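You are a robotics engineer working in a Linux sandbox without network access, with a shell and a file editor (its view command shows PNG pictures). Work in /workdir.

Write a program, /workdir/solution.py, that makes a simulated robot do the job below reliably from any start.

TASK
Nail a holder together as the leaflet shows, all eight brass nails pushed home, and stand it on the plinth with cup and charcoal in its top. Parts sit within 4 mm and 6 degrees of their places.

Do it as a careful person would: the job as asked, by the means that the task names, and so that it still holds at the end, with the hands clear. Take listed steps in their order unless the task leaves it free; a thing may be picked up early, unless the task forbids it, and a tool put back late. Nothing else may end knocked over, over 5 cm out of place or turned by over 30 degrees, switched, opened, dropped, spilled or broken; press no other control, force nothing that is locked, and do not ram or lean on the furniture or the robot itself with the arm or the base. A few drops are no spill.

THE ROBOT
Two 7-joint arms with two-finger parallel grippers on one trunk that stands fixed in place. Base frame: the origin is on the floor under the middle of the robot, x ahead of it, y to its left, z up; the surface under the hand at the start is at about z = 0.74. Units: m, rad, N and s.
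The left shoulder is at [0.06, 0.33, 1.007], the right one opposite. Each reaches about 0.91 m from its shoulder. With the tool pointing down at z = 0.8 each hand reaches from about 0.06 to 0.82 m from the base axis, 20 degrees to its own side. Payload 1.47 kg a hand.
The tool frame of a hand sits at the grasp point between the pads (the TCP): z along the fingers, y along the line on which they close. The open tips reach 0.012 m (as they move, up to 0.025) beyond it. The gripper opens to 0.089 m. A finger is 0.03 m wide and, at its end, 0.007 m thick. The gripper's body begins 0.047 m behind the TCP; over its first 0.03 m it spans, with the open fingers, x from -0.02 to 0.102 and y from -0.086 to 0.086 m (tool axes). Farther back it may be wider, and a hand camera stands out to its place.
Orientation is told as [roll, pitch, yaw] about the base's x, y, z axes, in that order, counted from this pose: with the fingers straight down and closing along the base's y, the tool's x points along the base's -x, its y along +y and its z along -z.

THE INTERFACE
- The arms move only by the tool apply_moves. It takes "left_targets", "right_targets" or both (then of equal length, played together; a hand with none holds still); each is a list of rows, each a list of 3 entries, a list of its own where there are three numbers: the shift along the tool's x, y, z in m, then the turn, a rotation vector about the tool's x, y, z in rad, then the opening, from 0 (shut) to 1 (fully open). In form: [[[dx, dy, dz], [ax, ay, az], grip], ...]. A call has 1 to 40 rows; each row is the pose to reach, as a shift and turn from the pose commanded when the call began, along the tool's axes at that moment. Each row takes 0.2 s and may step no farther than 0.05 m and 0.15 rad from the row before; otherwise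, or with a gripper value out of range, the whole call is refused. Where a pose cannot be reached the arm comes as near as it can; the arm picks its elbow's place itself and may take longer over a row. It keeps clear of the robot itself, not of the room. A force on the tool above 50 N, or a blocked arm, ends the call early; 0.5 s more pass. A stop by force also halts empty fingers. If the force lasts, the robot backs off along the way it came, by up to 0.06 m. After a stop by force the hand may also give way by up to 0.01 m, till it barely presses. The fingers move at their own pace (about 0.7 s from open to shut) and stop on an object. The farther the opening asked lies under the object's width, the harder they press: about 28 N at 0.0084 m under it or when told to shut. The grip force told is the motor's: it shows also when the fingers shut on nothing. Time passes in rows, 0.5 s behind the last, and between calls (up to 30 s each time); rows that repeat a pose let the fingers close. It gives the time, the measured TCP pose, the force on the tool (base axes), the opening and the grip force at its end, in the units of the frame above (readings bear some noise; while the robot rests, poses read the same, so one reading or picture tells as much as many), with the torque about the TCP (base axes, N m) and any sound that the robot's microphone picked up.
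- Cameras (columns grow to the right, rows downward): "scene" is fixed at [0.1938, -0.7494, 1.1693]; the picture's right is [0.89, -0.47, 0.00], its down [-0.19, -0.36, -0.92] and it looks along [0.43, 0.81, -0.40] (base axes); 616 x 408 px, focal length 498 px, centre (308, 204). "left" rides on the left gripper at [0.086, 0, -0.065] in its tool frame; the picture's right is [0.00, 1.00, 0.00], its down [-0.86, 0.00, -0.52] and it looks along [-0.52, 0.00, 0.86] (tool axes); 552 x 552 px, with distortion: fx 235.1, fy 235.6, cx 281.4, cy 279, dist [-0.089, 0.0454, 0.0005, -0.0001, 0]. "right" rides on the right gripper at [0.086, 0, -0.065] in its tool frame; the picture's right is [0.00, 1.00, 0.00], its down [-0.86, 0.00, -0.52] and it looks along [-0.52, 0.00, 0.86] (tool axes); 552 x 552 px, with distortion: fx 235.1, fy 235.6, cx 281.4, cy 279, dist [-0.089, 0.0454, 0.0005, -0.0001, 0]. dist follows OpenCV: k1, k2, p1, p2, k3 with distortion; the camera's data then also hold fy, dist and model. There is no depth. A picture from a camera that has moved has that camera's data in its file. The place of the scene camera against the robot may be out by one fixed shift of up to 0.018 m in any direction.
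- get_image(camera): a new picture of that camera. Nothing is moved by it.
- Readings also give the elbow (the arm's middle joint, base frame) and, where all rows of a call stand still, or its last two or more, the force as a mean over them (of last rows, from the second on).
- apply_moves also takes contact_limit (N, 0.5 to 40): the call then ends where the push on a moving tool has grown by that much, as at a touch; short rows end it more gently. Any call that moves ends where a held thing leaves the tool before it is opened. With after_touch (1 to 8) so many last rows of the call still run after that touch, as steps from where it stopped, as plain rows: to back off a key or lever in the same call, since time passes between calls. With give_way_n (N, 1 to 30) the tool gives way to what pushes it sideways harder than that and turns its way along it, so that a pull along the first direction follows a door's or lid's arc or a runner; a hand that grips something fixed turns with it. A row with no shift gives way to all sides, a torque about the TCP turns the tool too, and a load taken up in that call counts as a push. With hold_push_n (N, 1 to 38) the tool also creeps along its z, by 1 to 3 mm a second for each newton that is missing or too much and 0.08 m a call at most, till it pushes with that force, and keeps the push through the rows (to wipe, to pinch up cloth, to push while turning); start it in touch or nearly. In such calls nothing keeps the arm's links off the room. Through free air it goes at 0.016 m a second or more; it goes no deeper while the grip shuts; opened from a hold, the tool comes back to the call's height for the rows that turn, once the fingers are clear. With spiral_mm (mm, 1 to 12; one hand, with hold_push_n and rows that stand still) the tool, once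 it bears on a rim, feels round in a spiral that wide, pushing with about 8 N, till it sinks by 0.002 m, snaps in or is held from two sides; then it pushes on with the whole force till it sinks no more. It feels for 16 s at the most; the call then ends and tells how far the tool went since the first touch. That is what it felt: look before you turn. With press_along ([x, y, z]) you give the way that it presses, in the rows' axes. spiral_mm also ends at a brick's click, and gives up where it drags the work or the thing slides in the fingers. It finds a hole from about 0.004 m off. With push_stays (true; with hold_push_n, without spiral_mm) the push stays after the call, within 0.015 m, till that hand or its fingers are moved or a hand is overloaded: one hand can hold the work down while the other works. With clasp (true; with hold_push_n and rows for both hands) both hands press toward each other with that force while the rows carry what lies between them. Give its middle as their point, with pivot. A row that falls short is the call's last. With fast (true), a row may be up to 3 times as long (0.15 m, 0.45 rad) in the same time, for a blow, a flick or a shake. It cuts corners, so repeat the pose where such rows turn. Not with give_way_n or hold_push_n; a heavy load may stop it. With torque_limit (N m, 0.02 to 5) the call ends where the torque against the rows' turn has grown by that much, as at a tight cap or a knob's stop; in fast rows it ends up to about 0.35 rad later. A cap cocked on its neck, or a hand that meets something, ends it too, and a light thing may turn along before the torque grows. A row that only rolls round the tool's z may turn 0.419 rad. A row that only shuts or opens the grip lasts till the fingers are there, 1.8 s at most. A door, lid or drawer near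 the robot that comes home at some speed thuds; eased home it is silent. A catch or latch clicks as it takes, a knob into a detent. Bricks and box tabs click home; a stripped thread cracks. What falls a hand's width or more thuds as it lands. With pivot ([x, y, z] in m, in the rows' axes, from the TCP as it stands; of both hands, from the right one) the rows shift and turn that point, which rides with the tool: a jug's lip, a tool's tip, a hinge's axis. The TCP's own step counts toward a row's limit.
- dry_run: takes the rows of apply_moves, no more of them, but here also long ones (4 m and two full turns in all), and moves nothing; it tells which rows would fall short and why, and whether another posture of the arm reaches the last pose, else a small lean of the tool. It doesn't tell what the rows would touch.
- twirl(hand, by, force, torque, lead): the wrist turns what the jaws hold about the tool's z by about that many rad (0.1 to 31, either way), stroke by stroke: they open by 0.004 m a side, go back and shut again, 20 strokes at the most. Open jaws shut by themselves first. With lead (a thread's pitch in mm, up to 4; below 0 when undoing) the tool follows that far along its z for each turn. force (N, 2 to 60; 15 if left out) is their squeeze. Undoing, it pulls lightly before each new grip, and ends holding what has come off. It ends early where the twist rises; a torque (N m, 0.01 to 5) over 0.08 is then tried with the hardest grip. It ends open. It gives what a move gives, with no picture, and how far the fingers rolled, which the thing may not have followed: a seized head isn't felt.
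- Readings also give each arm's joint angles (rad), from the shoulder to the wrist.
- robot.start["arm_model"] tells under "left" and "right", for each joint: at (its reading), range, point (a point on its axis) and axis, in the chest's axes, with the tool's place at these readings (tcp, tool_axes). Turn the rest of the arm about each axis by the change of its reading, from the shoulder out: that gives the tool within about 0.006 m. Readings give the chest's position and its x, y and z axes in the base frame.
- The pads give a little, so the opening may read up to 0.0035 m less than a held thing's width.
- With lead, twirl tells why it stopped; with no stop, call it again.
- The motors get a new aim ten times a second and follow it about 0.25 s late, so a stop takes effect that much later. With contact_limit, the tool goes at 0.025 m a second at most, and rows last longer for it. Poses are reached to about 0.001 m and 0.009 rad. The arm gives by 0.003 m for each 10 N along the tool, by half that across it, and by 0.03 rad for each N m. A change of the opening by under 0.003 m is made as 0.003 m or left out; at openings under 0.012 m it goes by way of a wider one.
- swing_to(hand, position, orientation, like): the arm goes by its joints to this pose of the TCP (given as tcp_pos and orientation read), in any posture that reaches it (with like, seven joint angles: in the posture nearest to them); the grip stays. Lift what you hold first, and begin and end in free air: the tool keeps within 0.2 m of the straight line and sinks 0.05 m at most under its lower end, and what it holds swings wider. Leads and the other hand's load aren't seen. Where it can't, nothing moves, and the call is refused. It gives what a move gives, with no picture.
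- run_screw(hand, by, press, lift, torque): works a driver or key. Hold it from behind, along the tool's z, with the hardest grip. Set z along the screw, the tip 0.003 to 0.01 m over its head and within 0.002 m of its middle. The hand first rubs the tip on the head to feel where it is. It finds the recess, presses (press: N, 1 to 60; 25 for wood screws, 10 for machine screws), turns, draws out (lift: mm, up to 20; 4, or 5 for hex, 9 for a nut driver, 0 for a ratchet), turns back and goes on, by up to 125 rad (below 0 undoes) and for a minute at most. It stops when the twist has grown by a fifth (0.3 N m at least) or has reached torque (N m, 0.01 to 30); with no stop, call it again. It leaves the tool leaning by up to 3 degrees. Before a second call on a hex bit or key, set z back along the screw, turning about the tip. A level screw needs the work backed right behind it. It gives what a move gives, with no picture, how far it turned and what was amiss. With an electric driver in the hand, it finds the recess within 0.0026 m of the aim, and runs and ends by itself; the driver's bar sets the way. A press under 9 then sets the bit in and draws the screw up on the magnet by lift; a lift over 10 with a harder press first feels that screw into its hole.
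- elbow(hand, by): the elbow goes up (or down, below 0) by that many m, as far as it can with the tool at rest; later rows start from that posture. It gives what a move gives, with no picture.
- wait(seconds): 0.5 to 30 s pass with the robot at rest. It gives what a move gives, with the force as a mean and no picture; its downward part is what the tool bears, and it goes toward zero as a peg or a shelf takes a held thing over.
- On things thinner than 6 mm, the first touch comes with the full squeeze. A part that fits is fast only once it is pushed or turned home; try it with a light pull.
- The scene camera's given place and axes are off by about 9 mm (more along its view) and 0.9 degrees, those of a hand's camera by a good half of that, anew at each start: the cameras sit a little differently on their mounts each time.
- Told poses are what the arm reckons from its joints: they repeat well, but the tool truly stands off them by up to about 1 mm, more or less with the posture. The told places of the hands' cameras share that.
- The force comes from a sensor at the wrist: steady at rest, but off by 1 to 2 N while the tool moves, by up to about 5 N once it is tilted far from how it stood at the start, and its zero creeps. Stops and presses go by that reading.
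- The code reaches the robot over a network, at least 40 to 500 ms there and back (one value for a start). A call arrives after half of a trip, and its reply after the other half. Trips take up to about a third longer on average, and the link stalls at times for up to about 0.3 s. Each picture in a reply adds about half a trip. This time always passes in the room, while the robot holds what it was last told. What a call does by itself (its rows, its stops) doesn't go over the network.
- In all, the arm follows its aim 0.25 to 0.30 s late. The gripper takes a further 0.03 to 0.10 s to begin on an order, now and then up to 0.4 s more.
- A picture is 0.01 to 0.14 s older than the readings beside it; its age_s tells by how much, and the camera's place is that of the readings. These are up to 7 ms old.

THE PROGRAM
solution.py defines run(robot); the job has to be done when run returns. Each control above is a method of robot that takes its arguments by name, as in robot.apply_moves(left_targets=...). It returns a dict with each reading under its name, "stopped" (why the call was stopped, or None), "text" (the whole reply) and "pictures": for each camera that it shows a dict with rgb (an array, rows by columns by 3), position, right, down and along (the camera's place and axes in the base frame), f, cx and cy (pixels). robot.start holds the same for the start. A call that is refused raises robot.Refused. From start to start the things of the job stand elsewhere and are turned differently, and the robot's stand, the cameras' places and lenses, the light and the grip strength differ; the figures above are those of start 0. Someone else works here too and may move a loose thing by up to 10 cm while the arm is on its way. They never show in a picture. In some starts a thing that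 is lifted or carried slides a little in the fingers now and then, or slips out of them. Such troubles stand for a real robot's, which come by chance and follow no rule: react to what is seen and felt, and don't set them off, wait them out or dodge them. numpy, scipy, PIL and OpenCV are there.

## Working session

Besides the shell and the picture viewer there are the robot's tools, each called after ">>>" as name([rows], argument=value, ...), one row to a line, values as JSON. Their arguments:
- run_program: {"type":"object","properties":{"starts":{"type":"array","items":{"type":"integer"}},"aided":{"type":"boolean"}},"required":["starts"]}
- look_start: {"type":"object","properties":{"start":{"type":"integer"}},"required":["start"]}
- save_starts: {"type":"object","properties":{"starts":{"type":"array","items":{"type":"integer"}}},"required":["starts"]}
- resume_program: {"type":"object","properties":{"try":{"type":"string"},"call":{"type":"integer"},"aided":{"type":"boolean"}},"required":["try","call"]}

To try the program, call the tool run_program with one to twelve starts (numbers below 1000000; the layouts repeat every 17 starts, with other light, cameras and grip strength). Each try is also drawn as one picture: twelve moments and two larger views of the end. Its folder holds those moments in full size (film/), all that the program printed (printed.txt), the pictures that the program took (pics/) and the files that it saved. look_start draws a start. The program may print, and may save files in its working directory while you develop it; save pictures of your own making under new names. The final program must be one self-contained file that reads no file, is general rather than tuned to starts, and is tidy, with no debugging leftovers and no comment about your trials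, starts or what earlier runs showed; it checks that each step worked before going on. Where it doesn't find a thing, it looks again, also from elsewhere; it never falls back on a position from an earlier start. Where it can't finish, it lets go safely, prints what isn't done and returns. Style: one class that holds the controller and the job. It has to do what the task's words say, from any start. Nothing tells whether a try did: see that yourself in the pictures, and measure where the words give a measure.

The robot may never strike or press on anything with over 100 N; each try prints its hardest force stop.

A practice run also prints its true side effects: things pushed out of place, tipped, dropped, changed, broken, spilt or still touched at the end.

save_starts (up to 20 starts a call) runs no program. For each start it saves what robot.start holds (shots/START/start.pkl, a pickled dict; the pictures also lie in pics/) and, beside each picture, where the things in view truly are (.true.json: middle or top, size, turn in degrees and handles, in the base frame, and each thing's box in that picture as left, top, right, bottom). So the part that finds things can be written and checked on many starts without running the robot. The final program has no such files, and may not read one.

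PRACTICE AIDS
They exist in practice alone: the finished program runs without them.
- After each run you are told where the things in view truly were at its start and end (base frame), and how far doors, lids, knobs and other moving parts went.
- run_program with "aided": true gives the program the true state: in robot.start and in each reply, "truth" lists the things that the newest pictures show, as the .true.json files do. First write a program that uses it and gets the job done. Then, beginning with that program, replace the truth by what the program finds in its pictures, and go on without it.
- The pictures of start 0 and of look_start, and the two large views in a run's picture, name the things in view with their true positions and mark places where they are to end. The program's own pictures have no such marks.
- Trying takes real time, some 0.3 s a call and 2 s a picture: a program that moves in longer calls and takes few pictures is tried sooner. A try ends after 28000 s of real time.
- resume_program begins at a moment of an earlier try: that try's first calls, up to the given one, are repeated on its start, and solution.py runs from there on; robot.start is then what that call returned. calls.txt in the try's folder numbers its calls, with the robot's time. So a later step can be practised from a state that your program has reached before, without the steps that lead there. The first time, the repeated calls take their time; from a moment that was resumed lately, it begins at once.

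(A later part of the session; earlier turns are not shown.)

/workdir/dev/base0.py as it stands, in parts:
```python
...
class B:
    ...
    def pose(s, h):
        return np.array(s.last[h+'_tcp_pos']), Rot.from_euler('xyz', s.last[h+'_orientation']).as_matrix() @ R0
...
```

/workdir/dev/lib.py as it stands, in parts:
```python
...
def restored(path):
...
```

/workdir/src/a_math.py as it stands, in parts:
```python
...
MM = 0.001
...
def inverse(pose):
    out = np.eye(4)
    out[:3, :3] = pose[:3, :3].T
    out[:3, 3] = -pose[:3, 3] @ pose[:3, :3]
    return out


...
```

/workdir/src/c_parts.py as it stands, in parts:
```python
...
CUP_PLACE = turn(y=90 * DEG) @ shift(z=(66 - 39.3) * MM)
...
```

>>> run_program(starts=[204,205,206,207,208,209,210,211,212,213,214,215])

```text
start 204: the program ran to its end; ended at 1129 s after 653 calls; force stops 0; side effects: none; picture: runs/036_start204/film.png
truly, at the start (base frame, m): small plinth middle [0.582, -0.112, 0.76], turned -143.0 degrees; drilled side panel middle [0.465, 0.355, 0.78], turned -90.0 degrees; drilled side panel middle [0.417, 0.355, 0.78], turned -90.0 degrees; drilled keyhole panel middle [0.603, 0.369, 0.764], turned 173.0 degrees; drilled keyhole panel middle [0.618, 0.493, 0.764], turned 173.0 degrees; tin cup middle [0.433, -0.009, 0.76], turned 56.0 degrees; charcoal tablet middle [0.487, -0.308, 0.748], turned 15.0 degrees; brass dome nail middle [0.419, -0.34, 0.744], turned 139.0 degrees; brass dome nail middle [0.396, 0.097, 0.744], turned -157.0 degrees; brass dome nail middle [0.663, -0.347, 0.744], turned -26.0 degrees; brass dome nail middle [0.427, 0.167, 0.744], turned 12.0 degrees; brass dome nail middle [0.605, -0.25, 0.744], turned -136.0 degrees; nail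 block middle [0.462, -0.17, 0.746], turned -90.0 degrees; slotted block middle [0.441, 0.355, 0.754], turned -90.0 degrees; leaflet middle [0.79, 0.081, 0.873], turned -90.0 degrees; panel rest middle [0.61, 0.429, 0.75], turned -97.0 degrees
truly, at the end (base frame, m): small plinth middle [0.582, -0.112, 0.76], turned -143.0 degrees; drilled side panel middle [0.604, -0.142, 0.835], turned 127.0 degrees; drilled side panel middle [0.559, -0.083, 0.835], turned -52.0 degrees; drilled keyhole panel middle [0.556, -0.132, 0.836], turned 37.0 degrees; drilled keyhole panel middle [0.607, -0.093, 0.836], turned -143.0 degrees; tin cup middle [0.582, -0.113, 0.884], turned 37.0 degrees; charcoal tablet middle [0.582, -0.113, 0.876], turned -72.0 degrees; brass dome nail middle [0.54, -0.102, 0.785], turned -54.0 degrees; brass dome nail middle [0.53, -0.1, 0.885], turned -54.0 degrees; brass dome nail middle [0.58, -0.165, 0.885], turned -54.0 degrees; brass dome nail middle [0.58, -0.155, 0.785], turned 128.0 degrees; slotted block middle [0.441, 0.355, 0.754], turned -90.0 degrees; nail block middle [0.462, -0.17, 0.746], turned -90.0 degrees; panel rest middle [0.61, 0.428, 0.75], turned -97.0 degrees; leaflet middle [0.79, 0.081, 0.873], turned -90.0 degrees
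The holder is nailed together and stands on the plinth with cup and charcoal.
real 1917 cpu 163

start 205: the program ran to its end; ended at 1544 s after 840 calls; force stops 0; side effects: none; picture: runs/036_start205/film.png
truly, at the start (base frame, m): small plinth middle [0.607, -0.075, 0.76], turned -90.0 degrees; drilled side panel middle [0.441, 0.482, 0.78], turned -88.0 degrees; drilled side panel middle [0.393, 0.481, 0.78], turned -88.0 degrees; drilled keyhole panel middle [0.702, 0.436, 0.764], turned -152.0 degrees; drilled keyhole panel middle [0.642, 0.546, 0.764], turned -152.0 degrees; tin cup middle [0.574, -0.222, 0.76], turned 88.0 degrees; charcoal tablet middle [0.461, -0.274, 0.748], turned -50.0 degrees; brass dome nail middle [0.4, 0.079, 0.744], turned -108.0 degrees; brass dome nail middle [0.654, -0.25, 0.744], turned -133.0 degrees; brass dome nail middle [0.522, -0.311, 0.744], turned 138.0 degrees; brass dome nail middle [0.524, -0.069, 0.744], turned -119.0 degrees; brass dome nail middle [0.389, -0.226, 0.744], turned -62.0 degrees; brass dome nail middle [0.393, 0.031, 0.744], turned -4.0 degrees; brass dome nail middle [0.468, 0.051, 0.744], turned -33.0 degrees; nail block middle [0.462, -0.12, 0.746], turned -90.0 degrees
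truly, at the end (base frame, m): small plinth middle [0.607, -0.075, 0.76], turned -90.0 degrees; drilled side panel middle [0.571, -0.074, 0.835], turned 1.0 degrees; drilled side panel middle [0.646, -0.073, 0.835], turned -180.0 degrees; drilled keyhole panel middle [0.608, -0.041, 0.836], turned -90.0 degrees; drilled keyhole panel middle [0.609, -0.106, 0.836], turned 90.0 degrees; tin cup middle [0.61, -0.074, 0.884], turned 90.0 degrees; charcoal tablet middle [0.61, -0.072, 0.876], turned -94.0 degrees; brass dome nail middle [0.651, -0.106, 0.885], turned 1.0 degrees; brass dome nail middle [0.567, -0.107, 0.885], turned 0.0 degrees; brass dome nail middle [0.574, -0.047, 0.785], turned 180.0 degrees; brass dome nail middle [0.65, -0.041, 0.885], turned -85.0 degrees; brass dome nail middle [0.642, -0.047, 0.785], turned -179.0 degrees; brass dome nail middle [0.567, -0.041, 0.885], turned -4.0 degrees; brass dome nail middle [0.575, -0.1, 0.785], turned -179.0 degrees; brass dome nail middle [0.642, -0.1, 0.785], turned -79.0 degrees; slotted block middle [0.417, 0.481, 0.754], turned -88.0 degrees
truly, parts that move: light switch turns from -8 (shut) to 8 (open) degrees: 8 at the start, 8 to 8 on the way, 8 at the end
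The holder is nailed together and stands on the plinth with cup and charcoal.
real 2471 cpu 276

start 206: the program ran to its end; ended at 1478 s after 805 calls; force stops 0; side effects: none; picture: runs/036_start206/film.png
truly, at the start (base frame, m): small plinth middle [0.564, -0.068, 0.76], turned -80.0 degrees; drilled side panel middle [0.412, 0.458, 0.78], turned -72.0 degrees; drilled side panel middle [0.367, 0.443, 0.78], turned -72.0 degrees; drilled keyhole panel middle [0.55, 0.413, 0.764], turned 180.0 degrees; drilled keyhole panel middle [0.55, 0.538, 0.764], turned 180.0 degrees; tin cup middle [0.633, -0.209, 0.76], turned 63.0 degrees; charcoal tablet middle [0.546, -0.2, 0.748], turned -102.0 degrees; brass dome nail middle [0.521, -0.263, 0.744], turned 100.0 degrees; brass dome nail middle [0.423, -0.254, 0.744], turned 9.0 degrees; brass dome nail middle [0.384, 0.085, 0.744], turned 111.0 degrees; brass dome nail middle [0.476, -0.147, 0.744], turned -92.0 degrees; brass dome nail middle [0.554, -0.151, 0.744], turned 74.0 degrees; brass dome nail middle [0.345, 0.03, 0.744], turned 134.0 degrees; nail block middle [0.412, -0.12, 0.746], turned -90.0 degrees; leaflet middle [0.753, 0.157, 0.873], turned -90.0 degrees; slotted block middle [0.389, 0.45, 0.754], turned -72.0 degrees
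truly, at the end (base frame, m): small plinth middle [0.564, -0.068, 0.76], turned -80.0 degrees; drilled side panel middle [0.601, -0.062, 0.835], turned -170.0 degrees; drilled side panel middle [0.528, -0.074, 0.835], turned 9.0 degrees; drilled keyhole panel middle [0.57, -0.1, 0.836], turned 99.0 degrees; drilled keyhole panel middle [0.559, -0.036, 0.836], turned -81.0 degrees; tin cup middle [0.565, -0.068, 0.884], turned 99.0 degrees; brass dome nail middle [0.61, -0.094, 0.885], turned 8.0 degrees; brass dome nail middle [0.536, -0.1, 0.785], turned 8.0 degrees; brass dome nail middle [0.529, -0.107, 0.885], turned 9.0 degrees; brass dome nail middle [0.601, -0.089, 0.785], turned 10.0 degrees; slotted block middle [0.389, 0.45, 0.754], turned -72.0 degrees; nail block middle [0.412, -0.12, 0.746], turned -90.0 degrees; panel rest middle [0.55, 0.473, 0.75], turned -90.0 degrees
T#85 the left hand met something
The holder is nailed together and stands on the plinth with cup and charcoal.
real 2320 cpu 324

start 207: the program ran to its end; ended at 1782 s after 836 calls; force stops 0; side effects: none; picture: runs/036_start207/film.png
truly, at the start (base frame, m): small plinth middle [0.663, -0.139, 0.76], turned 70.0 degrees; drilled side panel middle [0.515, 0.335, 0.78], turned -74.0 degrees; drilled side panel middle [0.469, 0.322, 0.78], turned -74.0 degrees; drilled keyhole panel middle [0.642, 0.291, 0.764], turned 179.0 degrees; drilled keyhole panel middle [0.644, 0.416, 0.764], turned 179.0 degrees; tin cup middle [0.669, -0.343, 0.76], turned 102.0 degrees; charcoal tablet middle [0.576, -0.337, 0.748], turned 176.0 degrees; nail block middle [0.512, -0.22, 0.746], turned -90.0 degrees
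truly, at the end (base frame, m): small plinth middle [0.663, -0.139, 0.76], turned 70.0 degrees; drilled side panel middle [0.698, -0.151, 0.835], turned 161.0 degrees; drilled side panel middle [0.628, -0.126, 0.835], turned -20.0 degrees; drilled keyhole panel middle [0.652, -0.169, 0.836], turned 71.0 degrees; drilled keyhole panel middle [0.674, -0.108, 0.836], turned -109.0 degrees; tin cup middle [0.665, -0.139, 0.884], turned 71.0 degrees; charcoal tablet middle [0.665, -0.14, 0.876], turned 109.0 degrees; brass dome nail middle [0.613, -0.156, 0.885], turned -23.0 degrees; brass dome nail middle [0.635, -0.094, 0.885], turned -18.0 degrees; brass dome nail middle [0.623, -0.152, 0.785], turned -9.0 degrees; brass dome nail middle [0.713, -0.122, 0.885], turned -18.0 degrees; brass dome nail middle [0.685, -0.174, 0.785], turned -20.0 degrees; brass dome nail middle [0.691, -0.183, 0.885], turned -14.0 degrees; brass dome nail middle [0.703, -0.125, 0.785], turned 159.0 degrees; brass dome nail middle [0.641, -0.103, 0.785], turned -20.0 degrees; slotted block middle [0.491, 0.329, 0.754], turned -74.0 degrees
truly, parts that move: light switch turns from -8 (shut) to 8 (open) degrees: 8 at the start, 8 to 8 on the way, 8 at the end
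T#437 the right hand missed the nail 2
T#609 the left hand missed the fallen nail 11
T#680 the fallen nail 9 isn't where it was
The holder is nailed together and stands on the plinth with cup and charcoal.
real 2567 cpu 273

start 208: the program ran to its end; ended at 1222 s after 684 calls; force stops 0; side effects: none; picture: runs/036_start208/film.png
truly, at the start (base frame, m): small plinth middle [0.305, 0.037, 0.76], turned -8.0 degrees; drilled side panel middle [0.359, 0.286, 0.78], turned -99.0 degrees; drilled side panel middle [0.312, 0.294, 0.78], turned -99.0 degrees; drilled keyhole panel middle [0.498, 0.288, 0.764], turned 179.0 degrees; drilled keyhole panel middle [0.5, 0.413, 0.764], turned 179.0 degrees; tin cup middle [0.602, -0.26, 0.76], turned -100.0 degrees; charcoal tablet middle [0.302, -0.4, 0.748], turned -149.0 degrees; brass dome nail middle [0.527, -0.173, 0.744], turned -132.0 degrees; brass dome nail middle [0.29, -0.294, 0.744], turned -16.0 degrees; brass dome nail middle [0.439, -0.459, 0.744], turned 161.0 degrees; brass dome nail middle [0.533, -0.225, 0.744], turned 132.0 degrees; brass dome nail middle [0.469, -0.223, 0.744], turned 168.0 degrees; brass dome nail middle [0.441, -0.168, 0.744], turned -63.0 degrees; brass dome nail middle [0.441, -0.268, 0.744], turned 112.0 degrees; brass dome nail middle [0.668, -0.354, 0.744], turned 66.0 degrees; leaflet middle [0.7, 0.044, 0.873], turned -89.0 degrees
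truly, at the end (base frame, m): small plinth middle [0.305, 0.037, 0.76], turned -8.0 degrees; drilled side panel middle [0.299, 0.0, 0.836], turned 82.0 degrees; drilled side panel middle [0.309, 0.074, 0.835], turned -98.0 degrees; drilled keyhole panel middle [0.272, 0.042, 0.836], turned -8.0 degrees; drilled keyhole panel middle [0.336, 0.033, 0.836], turned 172.0 degrees; tin cup middle [0.304, 0.038, 0.884], turned -8.0 degrees; nail block middle [0.362, -0.27, 0.746], turned -90.0 degrees; slotted block middle [0.335, 0.29, 0.754], turned -99.0 degrees; panel rest middle [0.499, 0.348, 0.75], turned -91.0 degrees; leaflet middle [0.7, 0.044, 0.873], turned -89.0 degrees; brass thumb nut middle [0.48, 0.65, 0.747], turned -90.0 degrees; short slat middle [0.352, 0.66, 0.753], turned 0.0 degrees; brass thumb nut middle [0.545, 0.65, 0.747], turned -90.0 degrees
The holder is nailed together and stands on the plinth with cup and charcoal.
real 2059 cpu 184

start 209: the program ran to its end; ended at 1431 s after 750 calls; force stops 0; side effects: none; picture: runs/036_start209/film.png
truly, at the start (base frame, m): small plinth middle [0.504, -0.115, 0.76], turned 163.0 degrees; drilled side panel middle [0.352, 0.428, 0.78], turned -81.0 degrees; drilled side panel middle [0.304, 0.421, 0.78], turned -81.0 degrees; drilled keyhole panel middle [0.474, 0.342, 0.764], turned 180.0 degrees; drilled keyhole panel middle [0.475, 0.467, 0.764], turned 180.0 degrees; tin cup middle [0.49, -0.268, 0.76], turned -102.0 degrees; charcoal tablet middle [0.566, -0.285, 0.748], turned 1.0 degrees; brass dome nail middle [0.336, -0.018, 0.744], turned 91.0 degrees; brass dome nail middle [0.281, 0.126, 0.744], turned -56.0 degrees; brass dome nail middle [0.29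, -0.113, 0.744], turned 168.0 degrees; brass dome nail middle [0.288, 0.015, 0.744], turned -150.0 degrees; brass dome nail middle [0.337, -0.072, 0.744], turned 64.0 degrees; brass dome nail middle [0.355, -0.322, 0.744], turned 171.0 degrees; brass dome nail middle [0.381, -0.107, 0.744], turned 59.0 degrees; nail block middle [0.361, -0.243, 0.746], turned -90.0 degrees; leaflet middle [0.694, 0.096, 0.873], turned -92.0 degrees
truly, at the end (base frame, m): small plinth middle [0.504, -0.115, 0.76], turned 163.0 degrees; drilled side panel middle [0.493, -0.15, 0.835], turned 73.0 degrees; drilled side panel middle [0.514, -0.078, 0.835], turned -106.0 degrees; drilled keyhole panel middle [0.473, -0.105, 0.836], turned -16.0 degrees; drilled keyhole panel middle [0.535, -0.123, 0.836], turned 164.0 degrees; tin cup middle [0.504, -0.113, 0.884], turned -17.0 degrees; charcoal tablet middle [0.503, -0.113, 0.876], turned 81.0 degrees; brass dome nail middle [0.523, -0.164, 0.885], turned -108.0 degrees; brass dome nail middle [0.461, -0.145, 0.885], turned -107.0 degrees; brass dome nail middle [0.488, -0.075, 0.785], turned -105.0 degrees; brass dome nail middle [0.469, -0.139, 0.785], turned -106.0 degrees; brass dome nail middle [0.484, -0.065, 0.885], turned 62.0 degrees; nail block middle [0.361, -0.243, 0.746], turned -90.0 degrees; panel rest middle [0.475, 0.402, 0.75], turned -90.0 degrees; slotted block middle [0.328, 0.424, 0.754], turned -81.0 degrees; leaflet middle [0.694, 0.096, 0.873], turned -92.0 degrees
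T#248 the nail 4 slipped out of the right hand
The holder is nailed together and stands on the plinth with cup and charcoal.
real 2289 cpu 265

start 210: the program ran to its end; ended at 1604 s after 690 calls; force stops 0; side effects: none; picture: runs/036_start210/film.png
truly, at the start (base frame, m): small plinth middle [0.435, -0.163, 0.76], turned -102.0 degrees; drilled side panel middle [0.301, 0.376, 0.78], turned -105.0 degrees; drilled side panel middle [0.255, 0.388, 0.78], turned -105.0 degrees; drilled keyhole panel middle [0.439, 0.306, 0.764], turned -180.0 degrees; drilled keyhole panel middle [0.438, 0.431, 0.764], turned -180.0 degrees; tin cup middle [0.443, -0.294, 0.76], turned -149.0 degrees; charcoal tablet middle [0.274, -0.036, 0.748], turned -171.0 degrees; brass dome nail middle [0.229, -0.036, 0.744], turned 139.0 degrees; brass dome nail middle [0.28, -0.381, 0.744], turned 114.0 degrees; brass dome nail middle [0.619, -0.268, 0.744], turned 135.0 degrees; brass dome nail middle [0.315, -0.332, 0.744], turned 86.0 degrees; brass dome nail middle [0.247, 0.079, 0.744], turned -152.0 degrees; brass dome nail middle [0.264, 0.039, 0.744], turned 52.0 degrees; brass dome nail middle [0.299, -0.119, 0.744], turned 6.0 degrees; brass dome nail middle [0.366, -0.433, 0.744], turned -115.0 degrees; nail block middle [0.312, -0.22, 0.746], turned -90.0 degrees
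truly, at the end (base frame, m): small plinth middle [0.434, -0.165, 0.76], turned -103.0 degrees; drilled side panel middle [0.47, -0.174, 0.835], turned 167.0 degrees; drilled side panel middle [0.397, -0.157, 0.835], turned -12.0 degrees; drilled keyhole panel middle [0.427, -0.197, 0.836], turned 78.0 degrees; drilled keyhole panel middle [0.44, -0.134, 0.836], turned -102.0 degrees; tin cup middle [0.435, -0.166, 0.884], turned -102.0 degrees; charcoal tablet middle [0.435, -0.168, 0.876], turned 81.0 degrees; brass dome nail middle [0.386, -0.188, 0.885], turned -13.0 degrees; brass dome nail middle [0.467, -0.206, 0.885], turned -13.0 degrees; panel rest middle [0.439, 0.366, 0.75], turned -90.0 degrees; nail block middle [0.312, -0.22, 0.746], turned -90.0 degrees; slotted block middle [0.278, 0.382, 0.754], turned -104.0 degrees; leaflet middle [0.648, 0.046, 0.873], turned -91.0 degrees
T#620 the holder doesn't come to rest where it should
The holder is nailed together and stands on the plinth with cup and charcoal.
real 2594 cpu 276

start 211: the program ran to its end; ended at 1572 s after 814 calls; force stops 0; side effects: none; picture: runs/036_start211/film.png
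truly, at the start (base frame, m): small plinth middle [0.554, -0.367, 0.76], turned 125.0 degrees; drilled side panel middle [0.335, 0.212, 0.78], turned -90.0 degrees; drilled side panel middle [0.287, 0.211, 0.78], turned -90.0 degrees; drilled keyhole panel middle [0.531, 0.297, 0.764], turned -179.0 degrees; drilled keyhole panel middle [0.529, 0.422, 0.764], turned -179.0 degrees; tin cup middle [0.31, -0.447, 0.76], turned -51.0 degrees; charcoal tablet middle [0.305, -0.15, 0.748], turned -34.0 degrees; brass dome nail middle [0.333, -0.028, 0.744], turned 120.0 degrees; brass dome nail middle [0.444, -0.348, 0.744], turned -159.0 degrees; brass dome nail middle [0.433, -0.407, 0.744], turned 148.0 degrees; brass dome nail middle [0.282, -0.205, 0.744], turned 149.0 degrees; brass dome nail middle [0.459, -0.247, 0.744], turned 76.0 degrees; brass dome nail middle [0.346, 0.036, 0.744], turned -70.0 degrees; nail block middle [0.362, -0.27, 0.746], turned -90.0 degrees; slotted block middle [0.311, 0.211, 0.754], turned -90.0 degrees; leaflet middle [0.697, -0.001, 0.873], turned -90.0 degrees
truly, at the end (base frame, m): small plinth middle [0.554, -0.367, 0.76], turned 125.0 degrees; drilled side panel middle [0.584, -0.346, 0.835], turned -146.0 degrees; drilled side panel middle [0.521, -0.389, 0.835], turned 35.0 degrees; drilled keyhole panel middle [0.571, -0.394, 0.836], turned 124.0 degrees; drilled keyhole panel middle [0.535, -0.341, 0.836], turned -56.0 degrees; tin cup middle [0.553, -0.367, 0.884], turned -56.0 degrees; charcoal tablet middle [0.547, -0.365, 0.876], turned -55.0 degrees; brass dome nail middle [0.51, -0.365, 0.785], turned -144.0 degrees; brass dome nail middle [0.54, -0.408, 0.785], turned 34.0 degrees; brass dome nail middle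 [0.606, -0.371, 0.885], turned 35.0 degrees; brass dome nail middle [0.536, -0.418, 0.885], turned 46.0 degrees; brass dome nail middle [0.565, -0.326, 0.785], turned -145.0 degrees; panel rest middle [0.53, 0.357, 0.75], turned -89.0 degrees; slotted block middle [0.31, 0.212, 0.754], turned -90.0 degrees; nail block middle [0.362, -0.27, 0.746], turned -90.0 degrees; brass thumb nut middle [0.48, 0.65, 0.747], turned -90.0 degrees
T#553 the left hand missed the nail 7
T#637 the holder has turned so that the hand has no room
T#668 the holder has turned so that the hand has no room
T#748 the charcoal doesn't sit in its place
T#755 the right hand met something
T#774 there is no way to shift the charcoal
T#775 there is no way to shift the charcoal
T#775 there is no way to shift the charcoal
T#775 there is no way to shift the charcoal
T#775 there is no way to shift the charcoal
T#775 there is no way to shift the charcoal
T#782 the right hand met something
T#800 there is no way to shift the charcoal
T#801 there is no way to shift the charcoal
T#807 the right hand met something
Stopped because the right hand met something. Not done: lay the charcoal in the cup
real 3273 cpu 922

start 212: the program ran to its end; ended at 1433 s after 745 calls; force stops 0; side effects: none; picture: runs/036_start212/film.png
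truly, at the start (base frame, m): small plinth middle [0.579, -0.049, 0.76], turned 25.0 degrees; drilled side panel middle [0.454, 0.499, 0.78], turned -98.0 degrees; drilled side panel middle [0.406, 0.506, 0.78], turned -98.0 degrees; drilled keyhole panel middle [0.622, 0.491, 0.764], turned -167.0 degrees; drilled keyhole panel middle [0.595, 0.613, 0.764], turned -167.0 degrees; tin cup middle [0.48, -0.244, 0.76], turned 152.0 degrees; charcoal tablet middle [0.663, -0.2, 0.748], turned 134.0 degrees; brass dome nail middle [0.384, -0.089, 0.744], turned 168.0 degrees; brass dome nail middle [0.408, 0.142, 0.744], turned 91.0 degrees; brass dome nail middle [0.579, -0.165, 0.744], turned -121.0 degrees; brass dome nail middle [0.395, 0.179, 0.744], turned -130.0 degrees; brass dome nail middle [0.396, -0.149, 0.744], turned -124.0 degrees; brass dome nail middle [0.468, 0.156, 0.744], turned 64.0 degrees; nail block middle [0.462, -0.07, 0.746], turned -90.0 degrees; leaflet middle [0.786, 0.197, 0.873], turned -90.0 degrees; slotted block middle [0.43, 0.503, 0.754], turned -98.0 degrees
truly, at the end (base frame, m): small plinth middle [0.579, -0.049, 0.76], turned 25.0 degrees; drilled side panel middle [0.595, -0.082, 0.835], turned 116.0 degrees; drilled side panel middle [0.563, -0.015, 0.835], turned -64.0 degrees; drilled keyhole panel middle [0.55, -0.063, 0.836], turned 26.0 degrees; drilled keyhole panel middle [0.608, -0.034, 0.836], turned -154.0 degrees; tin cup middle [0.58, -0.051, 0.884], turned -154.0 degrees; charcoal tablet middle [0.58, -0.051, 0.876], turned -1.0 degrees; brass dome nail middle [0.541, -0.03, 0.785], turned -65.0 degrees; brass dome nail middle [0.57, -0.09, 0.785], turned -64.0 degrees; brass dome nail middle [0.568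, -0.1, 0.885], turned 126.0 degrees; brass dome nail middle [0.531, -0.025, 0.885], turned -65.0 degrees; slotted block middle [0.43, 0.503, 0.754], turned -98.0 degrees; nail block middle [0.462, -0.07, 0.746], turned -90.0 degrees; panel rest middle [0.609, 0.55, 0.75], turned -77.0 degrees; leaflet middle [0.786, 0.197, 0.873], turned -90.0 degrees
truly, parts that move: light switch turns from -8 (shut) to 8 (open) degrees: 8 at the start, 8 to 8 on the way, 8 at the end
T#672 the holder has turned so that the hand has no room
The holder is nailed together and stands on the plinth with cup and charcoal.
real 2429 cpu 259

start 213: the program ran to its end; ended at 1172 s after 637 calls; force stops 0; side effects: none; picture: runs/036_start213/film.png
truly, at the start (base frame, m): small plinth middle [0.553, -0.188, 0.76], turned -77.0 degrees; drilled side panel middle [0.414, 0.326, 0.78], turned -104.0 degrees; drilled side panel middle [0.367, 0.338, 0.78], turned -104.0 degrees; drilled keyhole panel middle [0.558, 0.344, 0.764], turned 170.0 degrees; drilled keyhole panel middle [0.58, 0.467, 0.764], turned 170.0 degrees; tin cup middle [0.642, -0.362, 0.76], turned 169.0 degrees; charcoal tablet middle [0.455, -0.393, 0.748], turned 168.0 degrees; brass dome nail middle [0.532, -0.338, 0.744], turned -128.0 degrees; brass dome nail middle [0.411, -0.363, 0.744], turned 56.0 degrees; brass dome nail middle [0.351, 0.01, 0.744], turned -23.0 degrees; brass dome nail middle [0.353, -0.35, 0.744], turned 29.0 degrees; brass dome nail middle [0.527, -0.28, 0.744], turned 38.0 degrees; brass dome nail middle [0.342, -0.306, 0.744], turned -82.0 degrees; brass dome nail middle [0.39, -0.083, 0.744], turned -47.0 degrees; nail block middle [0.412,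 -0.22, 0.746], turned -90.0 degrees; leaflet middle [0.746, 0.04, 0.873], turned -90.0 degrees
truly, at the end (base frame, m): small plinth middle [0.553, -0.188, 0.76], turned -77.0 degrees; drilled side panel middle [0.59, -0.18, 0.835], turned -167.0 degrees; drilled side panel middle [0.517, -0.197, 0.835], turned 12.0 degrees; drilled keyhole panel middle [0.56, -0.22, 0.836], turned 103.0 degrees; drilled keyhole panel middle [0.546, -0.157, 0.836], turned -77.0 degrees; tin cup middle [0.553, -0.188, 0.884], turned -78.0 degrees; charcoal tablet middle [0.553, -0.187, 0.876], turned 157.0 degrees; brass dome nail middle [0.591, -0.207, 0.785], turned 11.0 degrees; brass dome nail middle [0.506, -0.166, 0.885], turned -172.0 degrees; brass dome nail middle [0.515, -0.17, 0.785], turned -168.0 degrees; brass dome nail middle [0.601, -0.211, 0.885], turned 13.0 degrees; brass dome nail middle [0.52, -0.229, 0.885], turned 11.0 degrees; slotted block middle [0.39, 0.332, 0.754], turned -104.0 degrees; nail block middle [0.412, -0.22, 0.746], turned -90.0 degrees; panel rest middle [0.569, 0.403, 0.75], turned -100.0 degrees; leaflet middle [0.746, 0.04, 0.873], turned -90.0 degrees
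The holder is nailed together and stands on the plinth with cup and charcoal.
real 2038 cpu 204

start 214: the program ran to its end; ended at 1983 s after 1060 calls; force stops 0; side effects: none; picture: runs/036_start214/film.png
truly, at the start (base frame, m): small plinth middle [0.576, -0.227, 0.76], turned -96.0 degrees; drilled side panel middle [0.47, 0.322, 0.78], turned -98.0 degrees; drilled side panel middle [0.423, 0.328, 0.78], turned -98.0 degrees; drilled keyhole panel middle [0.628, 0.295, 0.764], turned -169.0 degrees; drilled keyhole panel middle [0.603, 0.417, 0.764], turned -169.0 degrees; tin cup middle [0.566, -0.368, 0.76], turned -112.0 degrees; charcoal tablet middle [0.413, -0.065, 0.748], turned 28.0 degrees; brass dome nail middle [0.555, -0.468, 0.744], turned -173.0 degrees; brass dome nail middle [0.641, -0.38, 0.744], turned -63.0 degrees; brass dome nail middle [0.683, -0.445, 0.744], turned 176.0 degrees; brass dome nail middle [0.672, -0.254, 0.744], turned 98.0 degrees; brass dome nail middle [0.673, -0.289, 0.744], turned -168.0 degrees; brass dome nail middle [0.42, -0.01, 0.744], turned 172.0 degrees; brass dome nail middle [0.713, -0.279, 0.744], turned 76.0 degrees; nail block middle [0.462, -0.27, 0.746], turned -90.0 degrees; slotted block middle [0.447, 0.325, 0.754], turned -98.0 degrees
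truly, at the end (base frame, m): small plinth middle [0.576, -0.227, 0.76], turned -96.0 degrees; drilled side panel middle [0.614, -0.232, 0.835], turned 172.0 degrees; drilled side panel middle [0.54, -0.224, 0.835], turned -3.0 degrees; drilled keyhole panel middle [0.574, -0.26, 0.836], turned 84.0 degrees; drilled keyhole panel middle [0.581, -0.196, 0.836], turned -96.0 degrees; tin cup middle [0.578, -0.228, 0.884], turned -95.0 degrees; charcoal tablet middle [0.578, -0.228, 0.876], turned -49.0 degrees; brass dome nail middle [0.547, -0.198, 0.786], turned 173.0 degrees; brass dome nail middle [0.54, -0.191, 0.885], turned 173.0 degrees; brass dome nail middle [0.533, -0.256, 0.885], turned 6.0 degrees; brass dome nail middle [0.542, -0.251, 0.785], turned 172.0 degrees; brass dome nail middle [0.615, -0.265, 0.885], turned 101.0 degrees; slotted block middle [0.447, 0.325, 0.754], turned -97.0 degrees; nail block middle [0.462, -0.27, 0.746], turned -90.0 degrees; panel rest middle [0.616, 0.353, 0.75], turned -79.0 degrees; short slat middle [0.452, 0.66, 0.753], turned 0.0 degrees
T#84 the right hand missed the nail 4
T#492 the nail 3 slipped out of the right hand
T#655 a nail isn't to be seen
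T#867 the right hand met something
The holder is nailed together and stands on the plinth with cup and charcoal.
real 2809 cpu 358

start 215: the program ran to its end; ended at 1159 s after 682 calls; force stops 0; side effects: none; picture: runs/036_start215/film.png
truly, at the start (base frame, m): small plinth middle [0.622, -0.12, 0.76], turned -68.0 degrees; drilled side panel middle [0.455, 0.367, 0.78], turned -74.0 degrees; drilled side panel middle [0.409, 0.354, 0.78], turned -74.0 degrees; drilled keyhole panel middle [0.661, 0.369, 0.764], turned 177.0 degrees; drilled keyhole panel middle [0.667, 0.494, 0.764], turned 177.0 degrees; tin cup middle [0.764, -0.303, 0.76], turned -80.0 degrees; charcoal tablet middle [0.551, -0.22, 0.748], turned -46.0 degrees; brass dome nail middle [0.508, -0.304, 0.744], turned -155.0 degrees; brass dome nail middle [0.437, -0.298, 0.744], turned -67.0 degrees; brass dome nail middle [0.451, -0.05, 0.744], turned 160.0 degrees; brass dome nail middle [0.621, -0.334, 0.744], turned -76.0 degrees; brass dome nail middle [0.513, -0.042, 0.744], turned 134.0 degrees; brass dome nail middle [0.394, -0.017, 0.744], turned 137.0 degrees; brass dome nail middle [0.394, -0.055, 0.744], turned -99.0 degrees; brass dome nail middle [0.668, -0.254, 0.744], turned 112.0 degrees; nail block middle [0.462, -0.17, 0.746], turned -90.0 degrees
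truly, at the end (base frame, m): small plinth middle [0.622, -0.12, 0.76], turned -68.0 degrees; drilled side panel middle [0.658, -0.107, 0.835], turned -158.0 degrees; drilled side panel middle [0.589, -0.134, 0.835], turned 21.0 degrees; drilled keyhole panel middle [0.635, -0.15, 0.836], turned 112.0 degrees; drilled keyhole panel middle [0.612, -0.091, 0.836], turned -68.0 degrees; tin cup middle [0.625, -0.119, 0.884], turned -68.0 degrees; brass dome nail middle [0.664, -0.133, 0.785], turned 21.0 degrees; brass dome nail middle [0.674, -0.135, 0.885], turned 20.0 degrees; brass dome nail middle [0.602, -0.157, 0.785], turned 21.0 degrees; brass dome nail middle [0.597, -0.166, 0.885], turned 21.0 degrees; slotted block middle [0.431, 0.361, 0.754], turned -75.0 degrees; nail block middle [0.462, -0.17, 0.746], turned -90.0 degrees; panel rest middle [0.664, 0.429, 0.75], turned -93.0 degrees; leaflet middle [0.796, 0.09, 0.873], turned -90.0 degrees
T#507 the left hand missed the nail 4
The holder is nailed together and stands on the plinth with cup and charcoal.
real 1969 cpu 161
```

```bash
cd /workdir && dev/L 036_start211 728 760 210 | grep -v "push?\|pinch?"
```

```text
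#728 1308s move r <[306.3 -150 811] [-0.2 -0.1 -36.3]> e [-0.1 -0.2 0.2] F [0.1 0.7 0.6] w 44.5 0.1
#729 1311s move r <[306.5 -149.7 770.8] [-0.2 -0.2 -36.3]> e [0.1 0.1 -0] F [0.4 0.3 0.2] w 44.5 0
#730 1312s move r <[306.4 -149.7 770.7] [-0.2 -0.2 -36.3]> e [-0 0.1 -0.1] F [0.2 0.4 0.5] w 32.8 25.8
#731 1314s move r <[306 -149.9 811.4] [-0.2 -0.1 -36.2]> e [-0.4 -0.1 0.6] F [0.2 0.5 0.2] w 32.8 25.6
#732 1316s swing r <[464.3 -304.1 955.8] [6.7 -4.7 -53]> e [0.3 -0.6 0.7] F [0.1 0.5 0.5] w 32.8 26.2 q [0.2 -0.3 -0.2 2.4 -0.1 0.9 -2.1]
#733 1318s swing r <[553.3 -367.1 977.8] [0.4 -0.3 -55.7]> e [0.1 -0.2 -0.1] F [0.4 0.3 0.1] w 32.8 25.5 q [0.2 0.1 -0.3 1.9 0 1.1 -2.3]
#734 1319s move r <[553.5 -367.1 952.9] [0.2 0.1 -55.7]> e [0.3 -0.2 -0] F [0 0.5 0.4] w 32.8 26.1
#735 1319s pic 98 r place<persist
#735 1319s refit charcoal 0.8118 <[554 -367.3 928.4] [-0.3 1 123.5]> by [-0.4935 0.2016 0.0568] [-0.0404 -1.1153 0.8232]
#735 1319s refit cup 0.7392 <[554.2 -367.9 863.5] [-0.1 -0.1 125.1]> by [0.8423 -1.0931 0.526] [0.0175 0.2023 0.9171]
#736 1321s move r <[554.2 -368.1 948.8] [0.2 1.1 -54.2]> e [0.2 -0 0.3] F [0.2 0.7 0.3] w 32.8 25.1
#737 1325s move r <[554 -368.4 919.1] [0.1 1.1 -54.2]> e [-0 -0.3 0.6] F [0.3 0.4 0.3] w 32.8 25.9
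#738 1325s move r <[553.9 -368.4 919] [0.1 1.1 -54.2]> e [-0.1 -0.3 -0.1] F [0.3 0.5 0.3] w 32.8 25.8
#739 1326s move r <[553.9 -368.4 919] [0.1 1.1 -54.2]> e [-0.1 -0.3 -0.1] F [0.3 0.4 0.3] w 37.5 0
#740 1329s move r <[553.6 -368.1 968.9] [0.1 1.1 -54.2]> e [-0.4 -0 -0.2] F [0.1 0.3 0.1] w 37.5 0.1
#741 1330s move r <[553.5 -368.2 969] [0.1 1.1 -54.2]> e [-0.5 -0.1 -0.1] F [0.1 0.4 0.3] w 88.8 0.2
#742 1330s pic 99 r place<persist
#742 1330s refit cup 0.7345 <[554.1 -366.6 863.9] [-0.1 -0.1 125.1]> by [-0.1725 1.2812 0.4483] [0.0133 -0.0025 -0.0085]
#742 1330s sits charcoal 0.2173 <[0.4 -0.1 -0.1] [0 0 0]>
#742 1330s refit charcoal 0.8538 <[547.9 -365.6 874.3] [0 -0.2 125]> by [-6.0268 0.6716 -1.9679] [0.0523 0.2136 -0.0885]
#743 1334s swing r <[553.5 -363.9 992.5] [1 11.8 -179.9]> e [-0.2 -0 0.3] F [0.1 0.7 0.3] w 88.8 0 q [0.2 -0.1 -0.2 2.1 -0 0.9 -0]
#743 1334s unlike [0.14 -0 -0.14 -0 -0.02 0 0.01]
#744 1334s pic 100 r look<looks_at
#745 1336s swing r <[463.6 -312.1 992.6] [-1.5 11.9 174.6]> e [-0.2 -0 0.4] F [0.3 0.3 0.7] w 88.8 0.1 q [0.1 -0.4 -0 2.4 -0 0.9 0.1]
#746 1336s pic 101 r look<looks_at
#747 1338s swing r <[464.3 -409.6 992.4] [1.3 11.9 175.5]> e [0.1 0.9 0.2] F [0.1 0.3 0.5] w 88.8 0 q [-0.2 -0.4 -0 2.4 -0 0.9 -0.1]
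#748 1338s pic 102 r look<looks_at
#748 1338s refit cup 0.6808 <[553.4 -367 863.7] [-0.2 -0.1 124.4]> by [-0.698 -0.3368 -0.235] [-0.0206 -0.0708 -0.6779]
#748 1338s sits charcoal 0.3364 <[2.1 1.1 -0.1] [-0 0.1 -0]>
#748 1338s refit charcoal 0.737 <[547.1 -365.1 875.6] [-1.5 2.1 127.3]> by [-4.0744 0.8269 -0.4832] [-0.9109 -2.2891 2.9482]
#748 1338s refit charcoal 0.7453 <[546.9 -365 875.7] [-1.1 -0.3 126.1]> by [-0.2206 0.0436 0.0468] [1.7046 1.7557 -1.2069]
#748 1338s TROUBLE the charcoal doesn't sit in its place 
#748 1338s === STATE 748 trouble
#749 1344s swing l <[420 300.5 959.8] [-0.1 -0.2 90.1]> e [0 0.5 -0.2] F [-0.2 0.2 -0.3] w 88.8 0.2 q [0.1 -0.4 -0.1 2.4 -0 1.1 -1.5]
#750 1377s swing r <[547.8 -365.1 957.7] [1.7 -3 112.5]> e [0.1 0.1 0] F [0.5 0.1 0.5] w 88.8 0 q [-0.2 0.1 0.1 1.9 0 1.2 1.1]
#751 1378s move r <[547.6 -365 942.9] [1.7 -3 112.6]> e [-0.1 0.2 0.2] F [0 0.2 0.5] w 88.8 0
#752 1378s pic 103 r push<set_aside
#752 1378s refit charcoal 0.8127 <[546.2 -364.7 875] [-1 -0.3 124.1]> by [-0.6767 0.3497 -0.6791] [-0.1033 0.1083 -2.0321]
#753 1379s move r <[547 -365 942.3] [1.8 -3 112.5]> e [-0 -0.1 0.3] F [0.1 0.3 0.3] w 0 22.7
#754 1382s move r <[546.5 -364.7 908.3] [1.8 -2.9 112.5]> e [-0.5 0.2 19.3] F [0.3 0 0.9] w 0 22.7 stopped in row 3 (right hand): CONTACT
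#755 1383s move r <[546.8 -365 942] [1.7 -3 112.5]> e [-0.2 -0.1 0] F [0.1 0.3 -0.1] w 0 22.8
#755 1383s TROUBLE the right hand met something 
#755 1383s === STATE 755 trouble
#756 1384s move r <[547.1 -365.7 961.7] [1.8 -3 112.5]> e [-0.4 -0.5 -0.3] F [0.4 0.4 0.2] w 0 22.5
#757 1385s move r <[547.3 -365.7 962.1] [1.8 -3 112.5]> e [-0.2 -0.5 0.1] F [0.2 0.6 0.4] w 88.8 0.1
#758 1388s swing r <[630.9 -374.3 954.8] [-0.1 -0.2 -152.5]> e [0.6 -0.1 0.3] F [0.3 0.6 0.3] w 88.8 0.1 q [-0.1 0.4 0.1 1.6 -0 1.2 -0.5]
#759 1389s move r <[630.1 -374.9 934.6] [-0.1 -0.2 -152.6]> e [-0.2 -0.7 0.1] F [0.1 0.6 0.4] w 88.8 0.1
#760 1389s pic 104 r look<looks_at
```

```bash
cd /workdir && cat > dev/t_coal.py <<'E'
exec(open('/workdir/dev/lib.py').read())
for r in sorted(glob.glob('/workdir/runs/'+sys.argv[1])):
    f=sorted(glob.glob(r+'/state*.pkl'))
    if not f: continue
    try: s=restored(f[-1])
    except Exception as e: print(r,e); continue
    T=s.things
    if 'cup' in T and 'charcoal' in T and 'holder' in T:
        c=(inverse(T['cup'].pose)@T['charcoal'].pose)[:3,3]/MM
        k=(inverse(T['holder'].pose@CUP_PLACE)@T['cup'].pose)[:3,3]/MM
        h=(inverse(T['plinth'].pose)@T['holder'].pose)[:3,3]/MM
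        print(r[-12:],'coal',c.round(1),'cup',k.round(1),'holder',h.round(1))
E
python3 dev/t_coal.py '03[456]_*'
```

```text
034_start108 coal [ 1.1 -0.7 11.9] cup [-0.1 -0.   1.1] holder [ 0.2 -0.2 96.5]
034_start119 coal [ 0.7  0.3 11.9] cup [ 0.1 -2.5  0.6] holder [-1.2  0.6 96.2]
034_start120 coal [-1.   0.3 12.1] cup [ 0.5  2.  -0.8] holder [-0.8 -1.1 95.6]
034_start123 coal [-191.8  269.5    8.3] cup [ 332.9 -252.8 -121.9] holder [-1.3 -0.1 96. ]
034_start126 coal [-1.5  0.5 11.3] cup [-1.3  1.6 -0.1] holder [-0.9 -0.4 96.4]
034_start128 coal [177.1  64.1   7.8] cup [-109.5 -214.8 -212.4] holder [-143.4  236.5   98.1]
034_start129 coal [ 1.4  0.2 12. ] cup [-1.1 -0.1 -0.8] holder [-1.  -0.4 96.5]
034_start130 coal [-0.5 -0.2 11.9] cup [ 0.8 -1.4  0.9] holder [-0.9 -0.4 97.2]
034_start133 coal [ 0.8 -1.  12. ] cup [-0.9 -0.9 -0.1] holder [-0.8 -0.1 97.3]
034_start134 coal [-0.6  0.6 12. ] cup [-0.  -0.2  1.4] holder [-1.  -0.5 96.1]
/034_start74 coal [ 0.8 -1.6 11.9] cup [1.2 1.9 1.1] holder [-0.5  0.2 94.9]
/034_start91 coal [-1.  -0.5 11.9] cup [ 0.1 -1.3  1.2] holder [-1.6 -0.6 96.5]
035_start128 coal [-0.8  1.2 11.8] cup [-0.2  0.3  1.5] holder [-1.2 -0.8 96.3]
035_start138 coal [ 0.9 -0.2 12.2] cup [-0.7 -0.9 -1. ] holder [-0.7 -0.5 97.5]
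035_start139 coal [ 0.8 -0.3 12.2] cup [-1.6 -1.1 -0.3] holder [-1.3  0.3 96.9]
035_start140 coal [ 2.2 -1.7 10.2] cup [-0.4 -0.6  1.5] holder [ 0.7  0.1 96.5]
035_start141 coal [-0.   1.2 11.3] cup [-0.   1.2  0.3] holder [ 0.3 -0.8 95.5]
035_start144 coal [-0.1  0.1 12.1] cup [-0.4 -0.3  2.2] holder [-0.4 -0.8 97.7]
035_start145 coal [ 0.9 -0.1 11.7] cup [ 0.4 -0.8  0.5] holder [-0.5  0.2 97.5]
035_start148 coal [-3.  -0.7 10. ] cup [ 0.2 -1.4  2. ] holder [-1.9  0.1 95.1]
035_start149 coal [ 1.  -0.1 12.2] cup [-1.7  0.7 -1.5] holder [-0.5 -0.4 95.7]
035_start152 coal [-7.4 -1.3 13.4] cup [ 1.  -1.2  0.1] holder [-0.7  0.4 96.7]
035_start157 coal [-2.9  0.2  9.9] cup [-0.1  1.1  2.4] holder [ 0.   0.7 97.2]
/035_start74 coal [ 0.4  0.7 12. ] cup [-0.9 -1.4  1.4] holder [-0.9 -0.3 96.3]
036_start204 coal [ 0.7  0.4 11.8] cup [-0.4 -1.1  1.5] holder [-2.2 -0.  97.3]
036_start205 coal [ 3.1 -0.3 12.7] cup [0.2 1.2 2.7] holder [ 0.9 -1.3 96.3]
036_start206 coal [ 0.7 -0.3 11.9] cup [0.  0.3 2.5] holder [-1.4 -0.8 97. ]
036_start207 coal [-0.  -0.1 12.5] cup [-1.2 -2.5 -0.2] holder [ 0.2  0.1 96.5]
036_start208 coal [ 1.   0.1 11.5] cup [ 2.2  1.2 -0.7] holder [ 3.  -0.3 97.4]
036_start209 coal [ 1.  -0.5 11.7] cup [0.5 0.4 1.7] holder [ 0.4 -0.4 96.3]
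036_start210 coal [-0.6 -0.5 12.7] cup [-1.1 -2.3  0.9] holder [-2.3  0.5 97.1]
036_start211 coal [ 5.9  3.8 10.9] cup [-0.2 -0.2  1.7] holder [-0.8  0.3 96.4]
036_start212 coal [-0.5 -0.1 12.2] cup [-1.6 -2.6 -0.8] holder [-0.5 -0.1 94.9]
036_start213 coal [-1.2 -0.2 11.7] cup [ 0.1 -0.6  1.1] holder [-1.7 -0.  97.1]
036_start214 coal [ 0.5 -0.4 12.4] cup [-1.3 -1.3 -0.5] holder [-1.1 -0.4 96.3]
036_start215 coal [-0.7 -0.5 11.9] cup [ 0.3 -0.2  1.3] holder [-2.3 -0.1 97.3]
```

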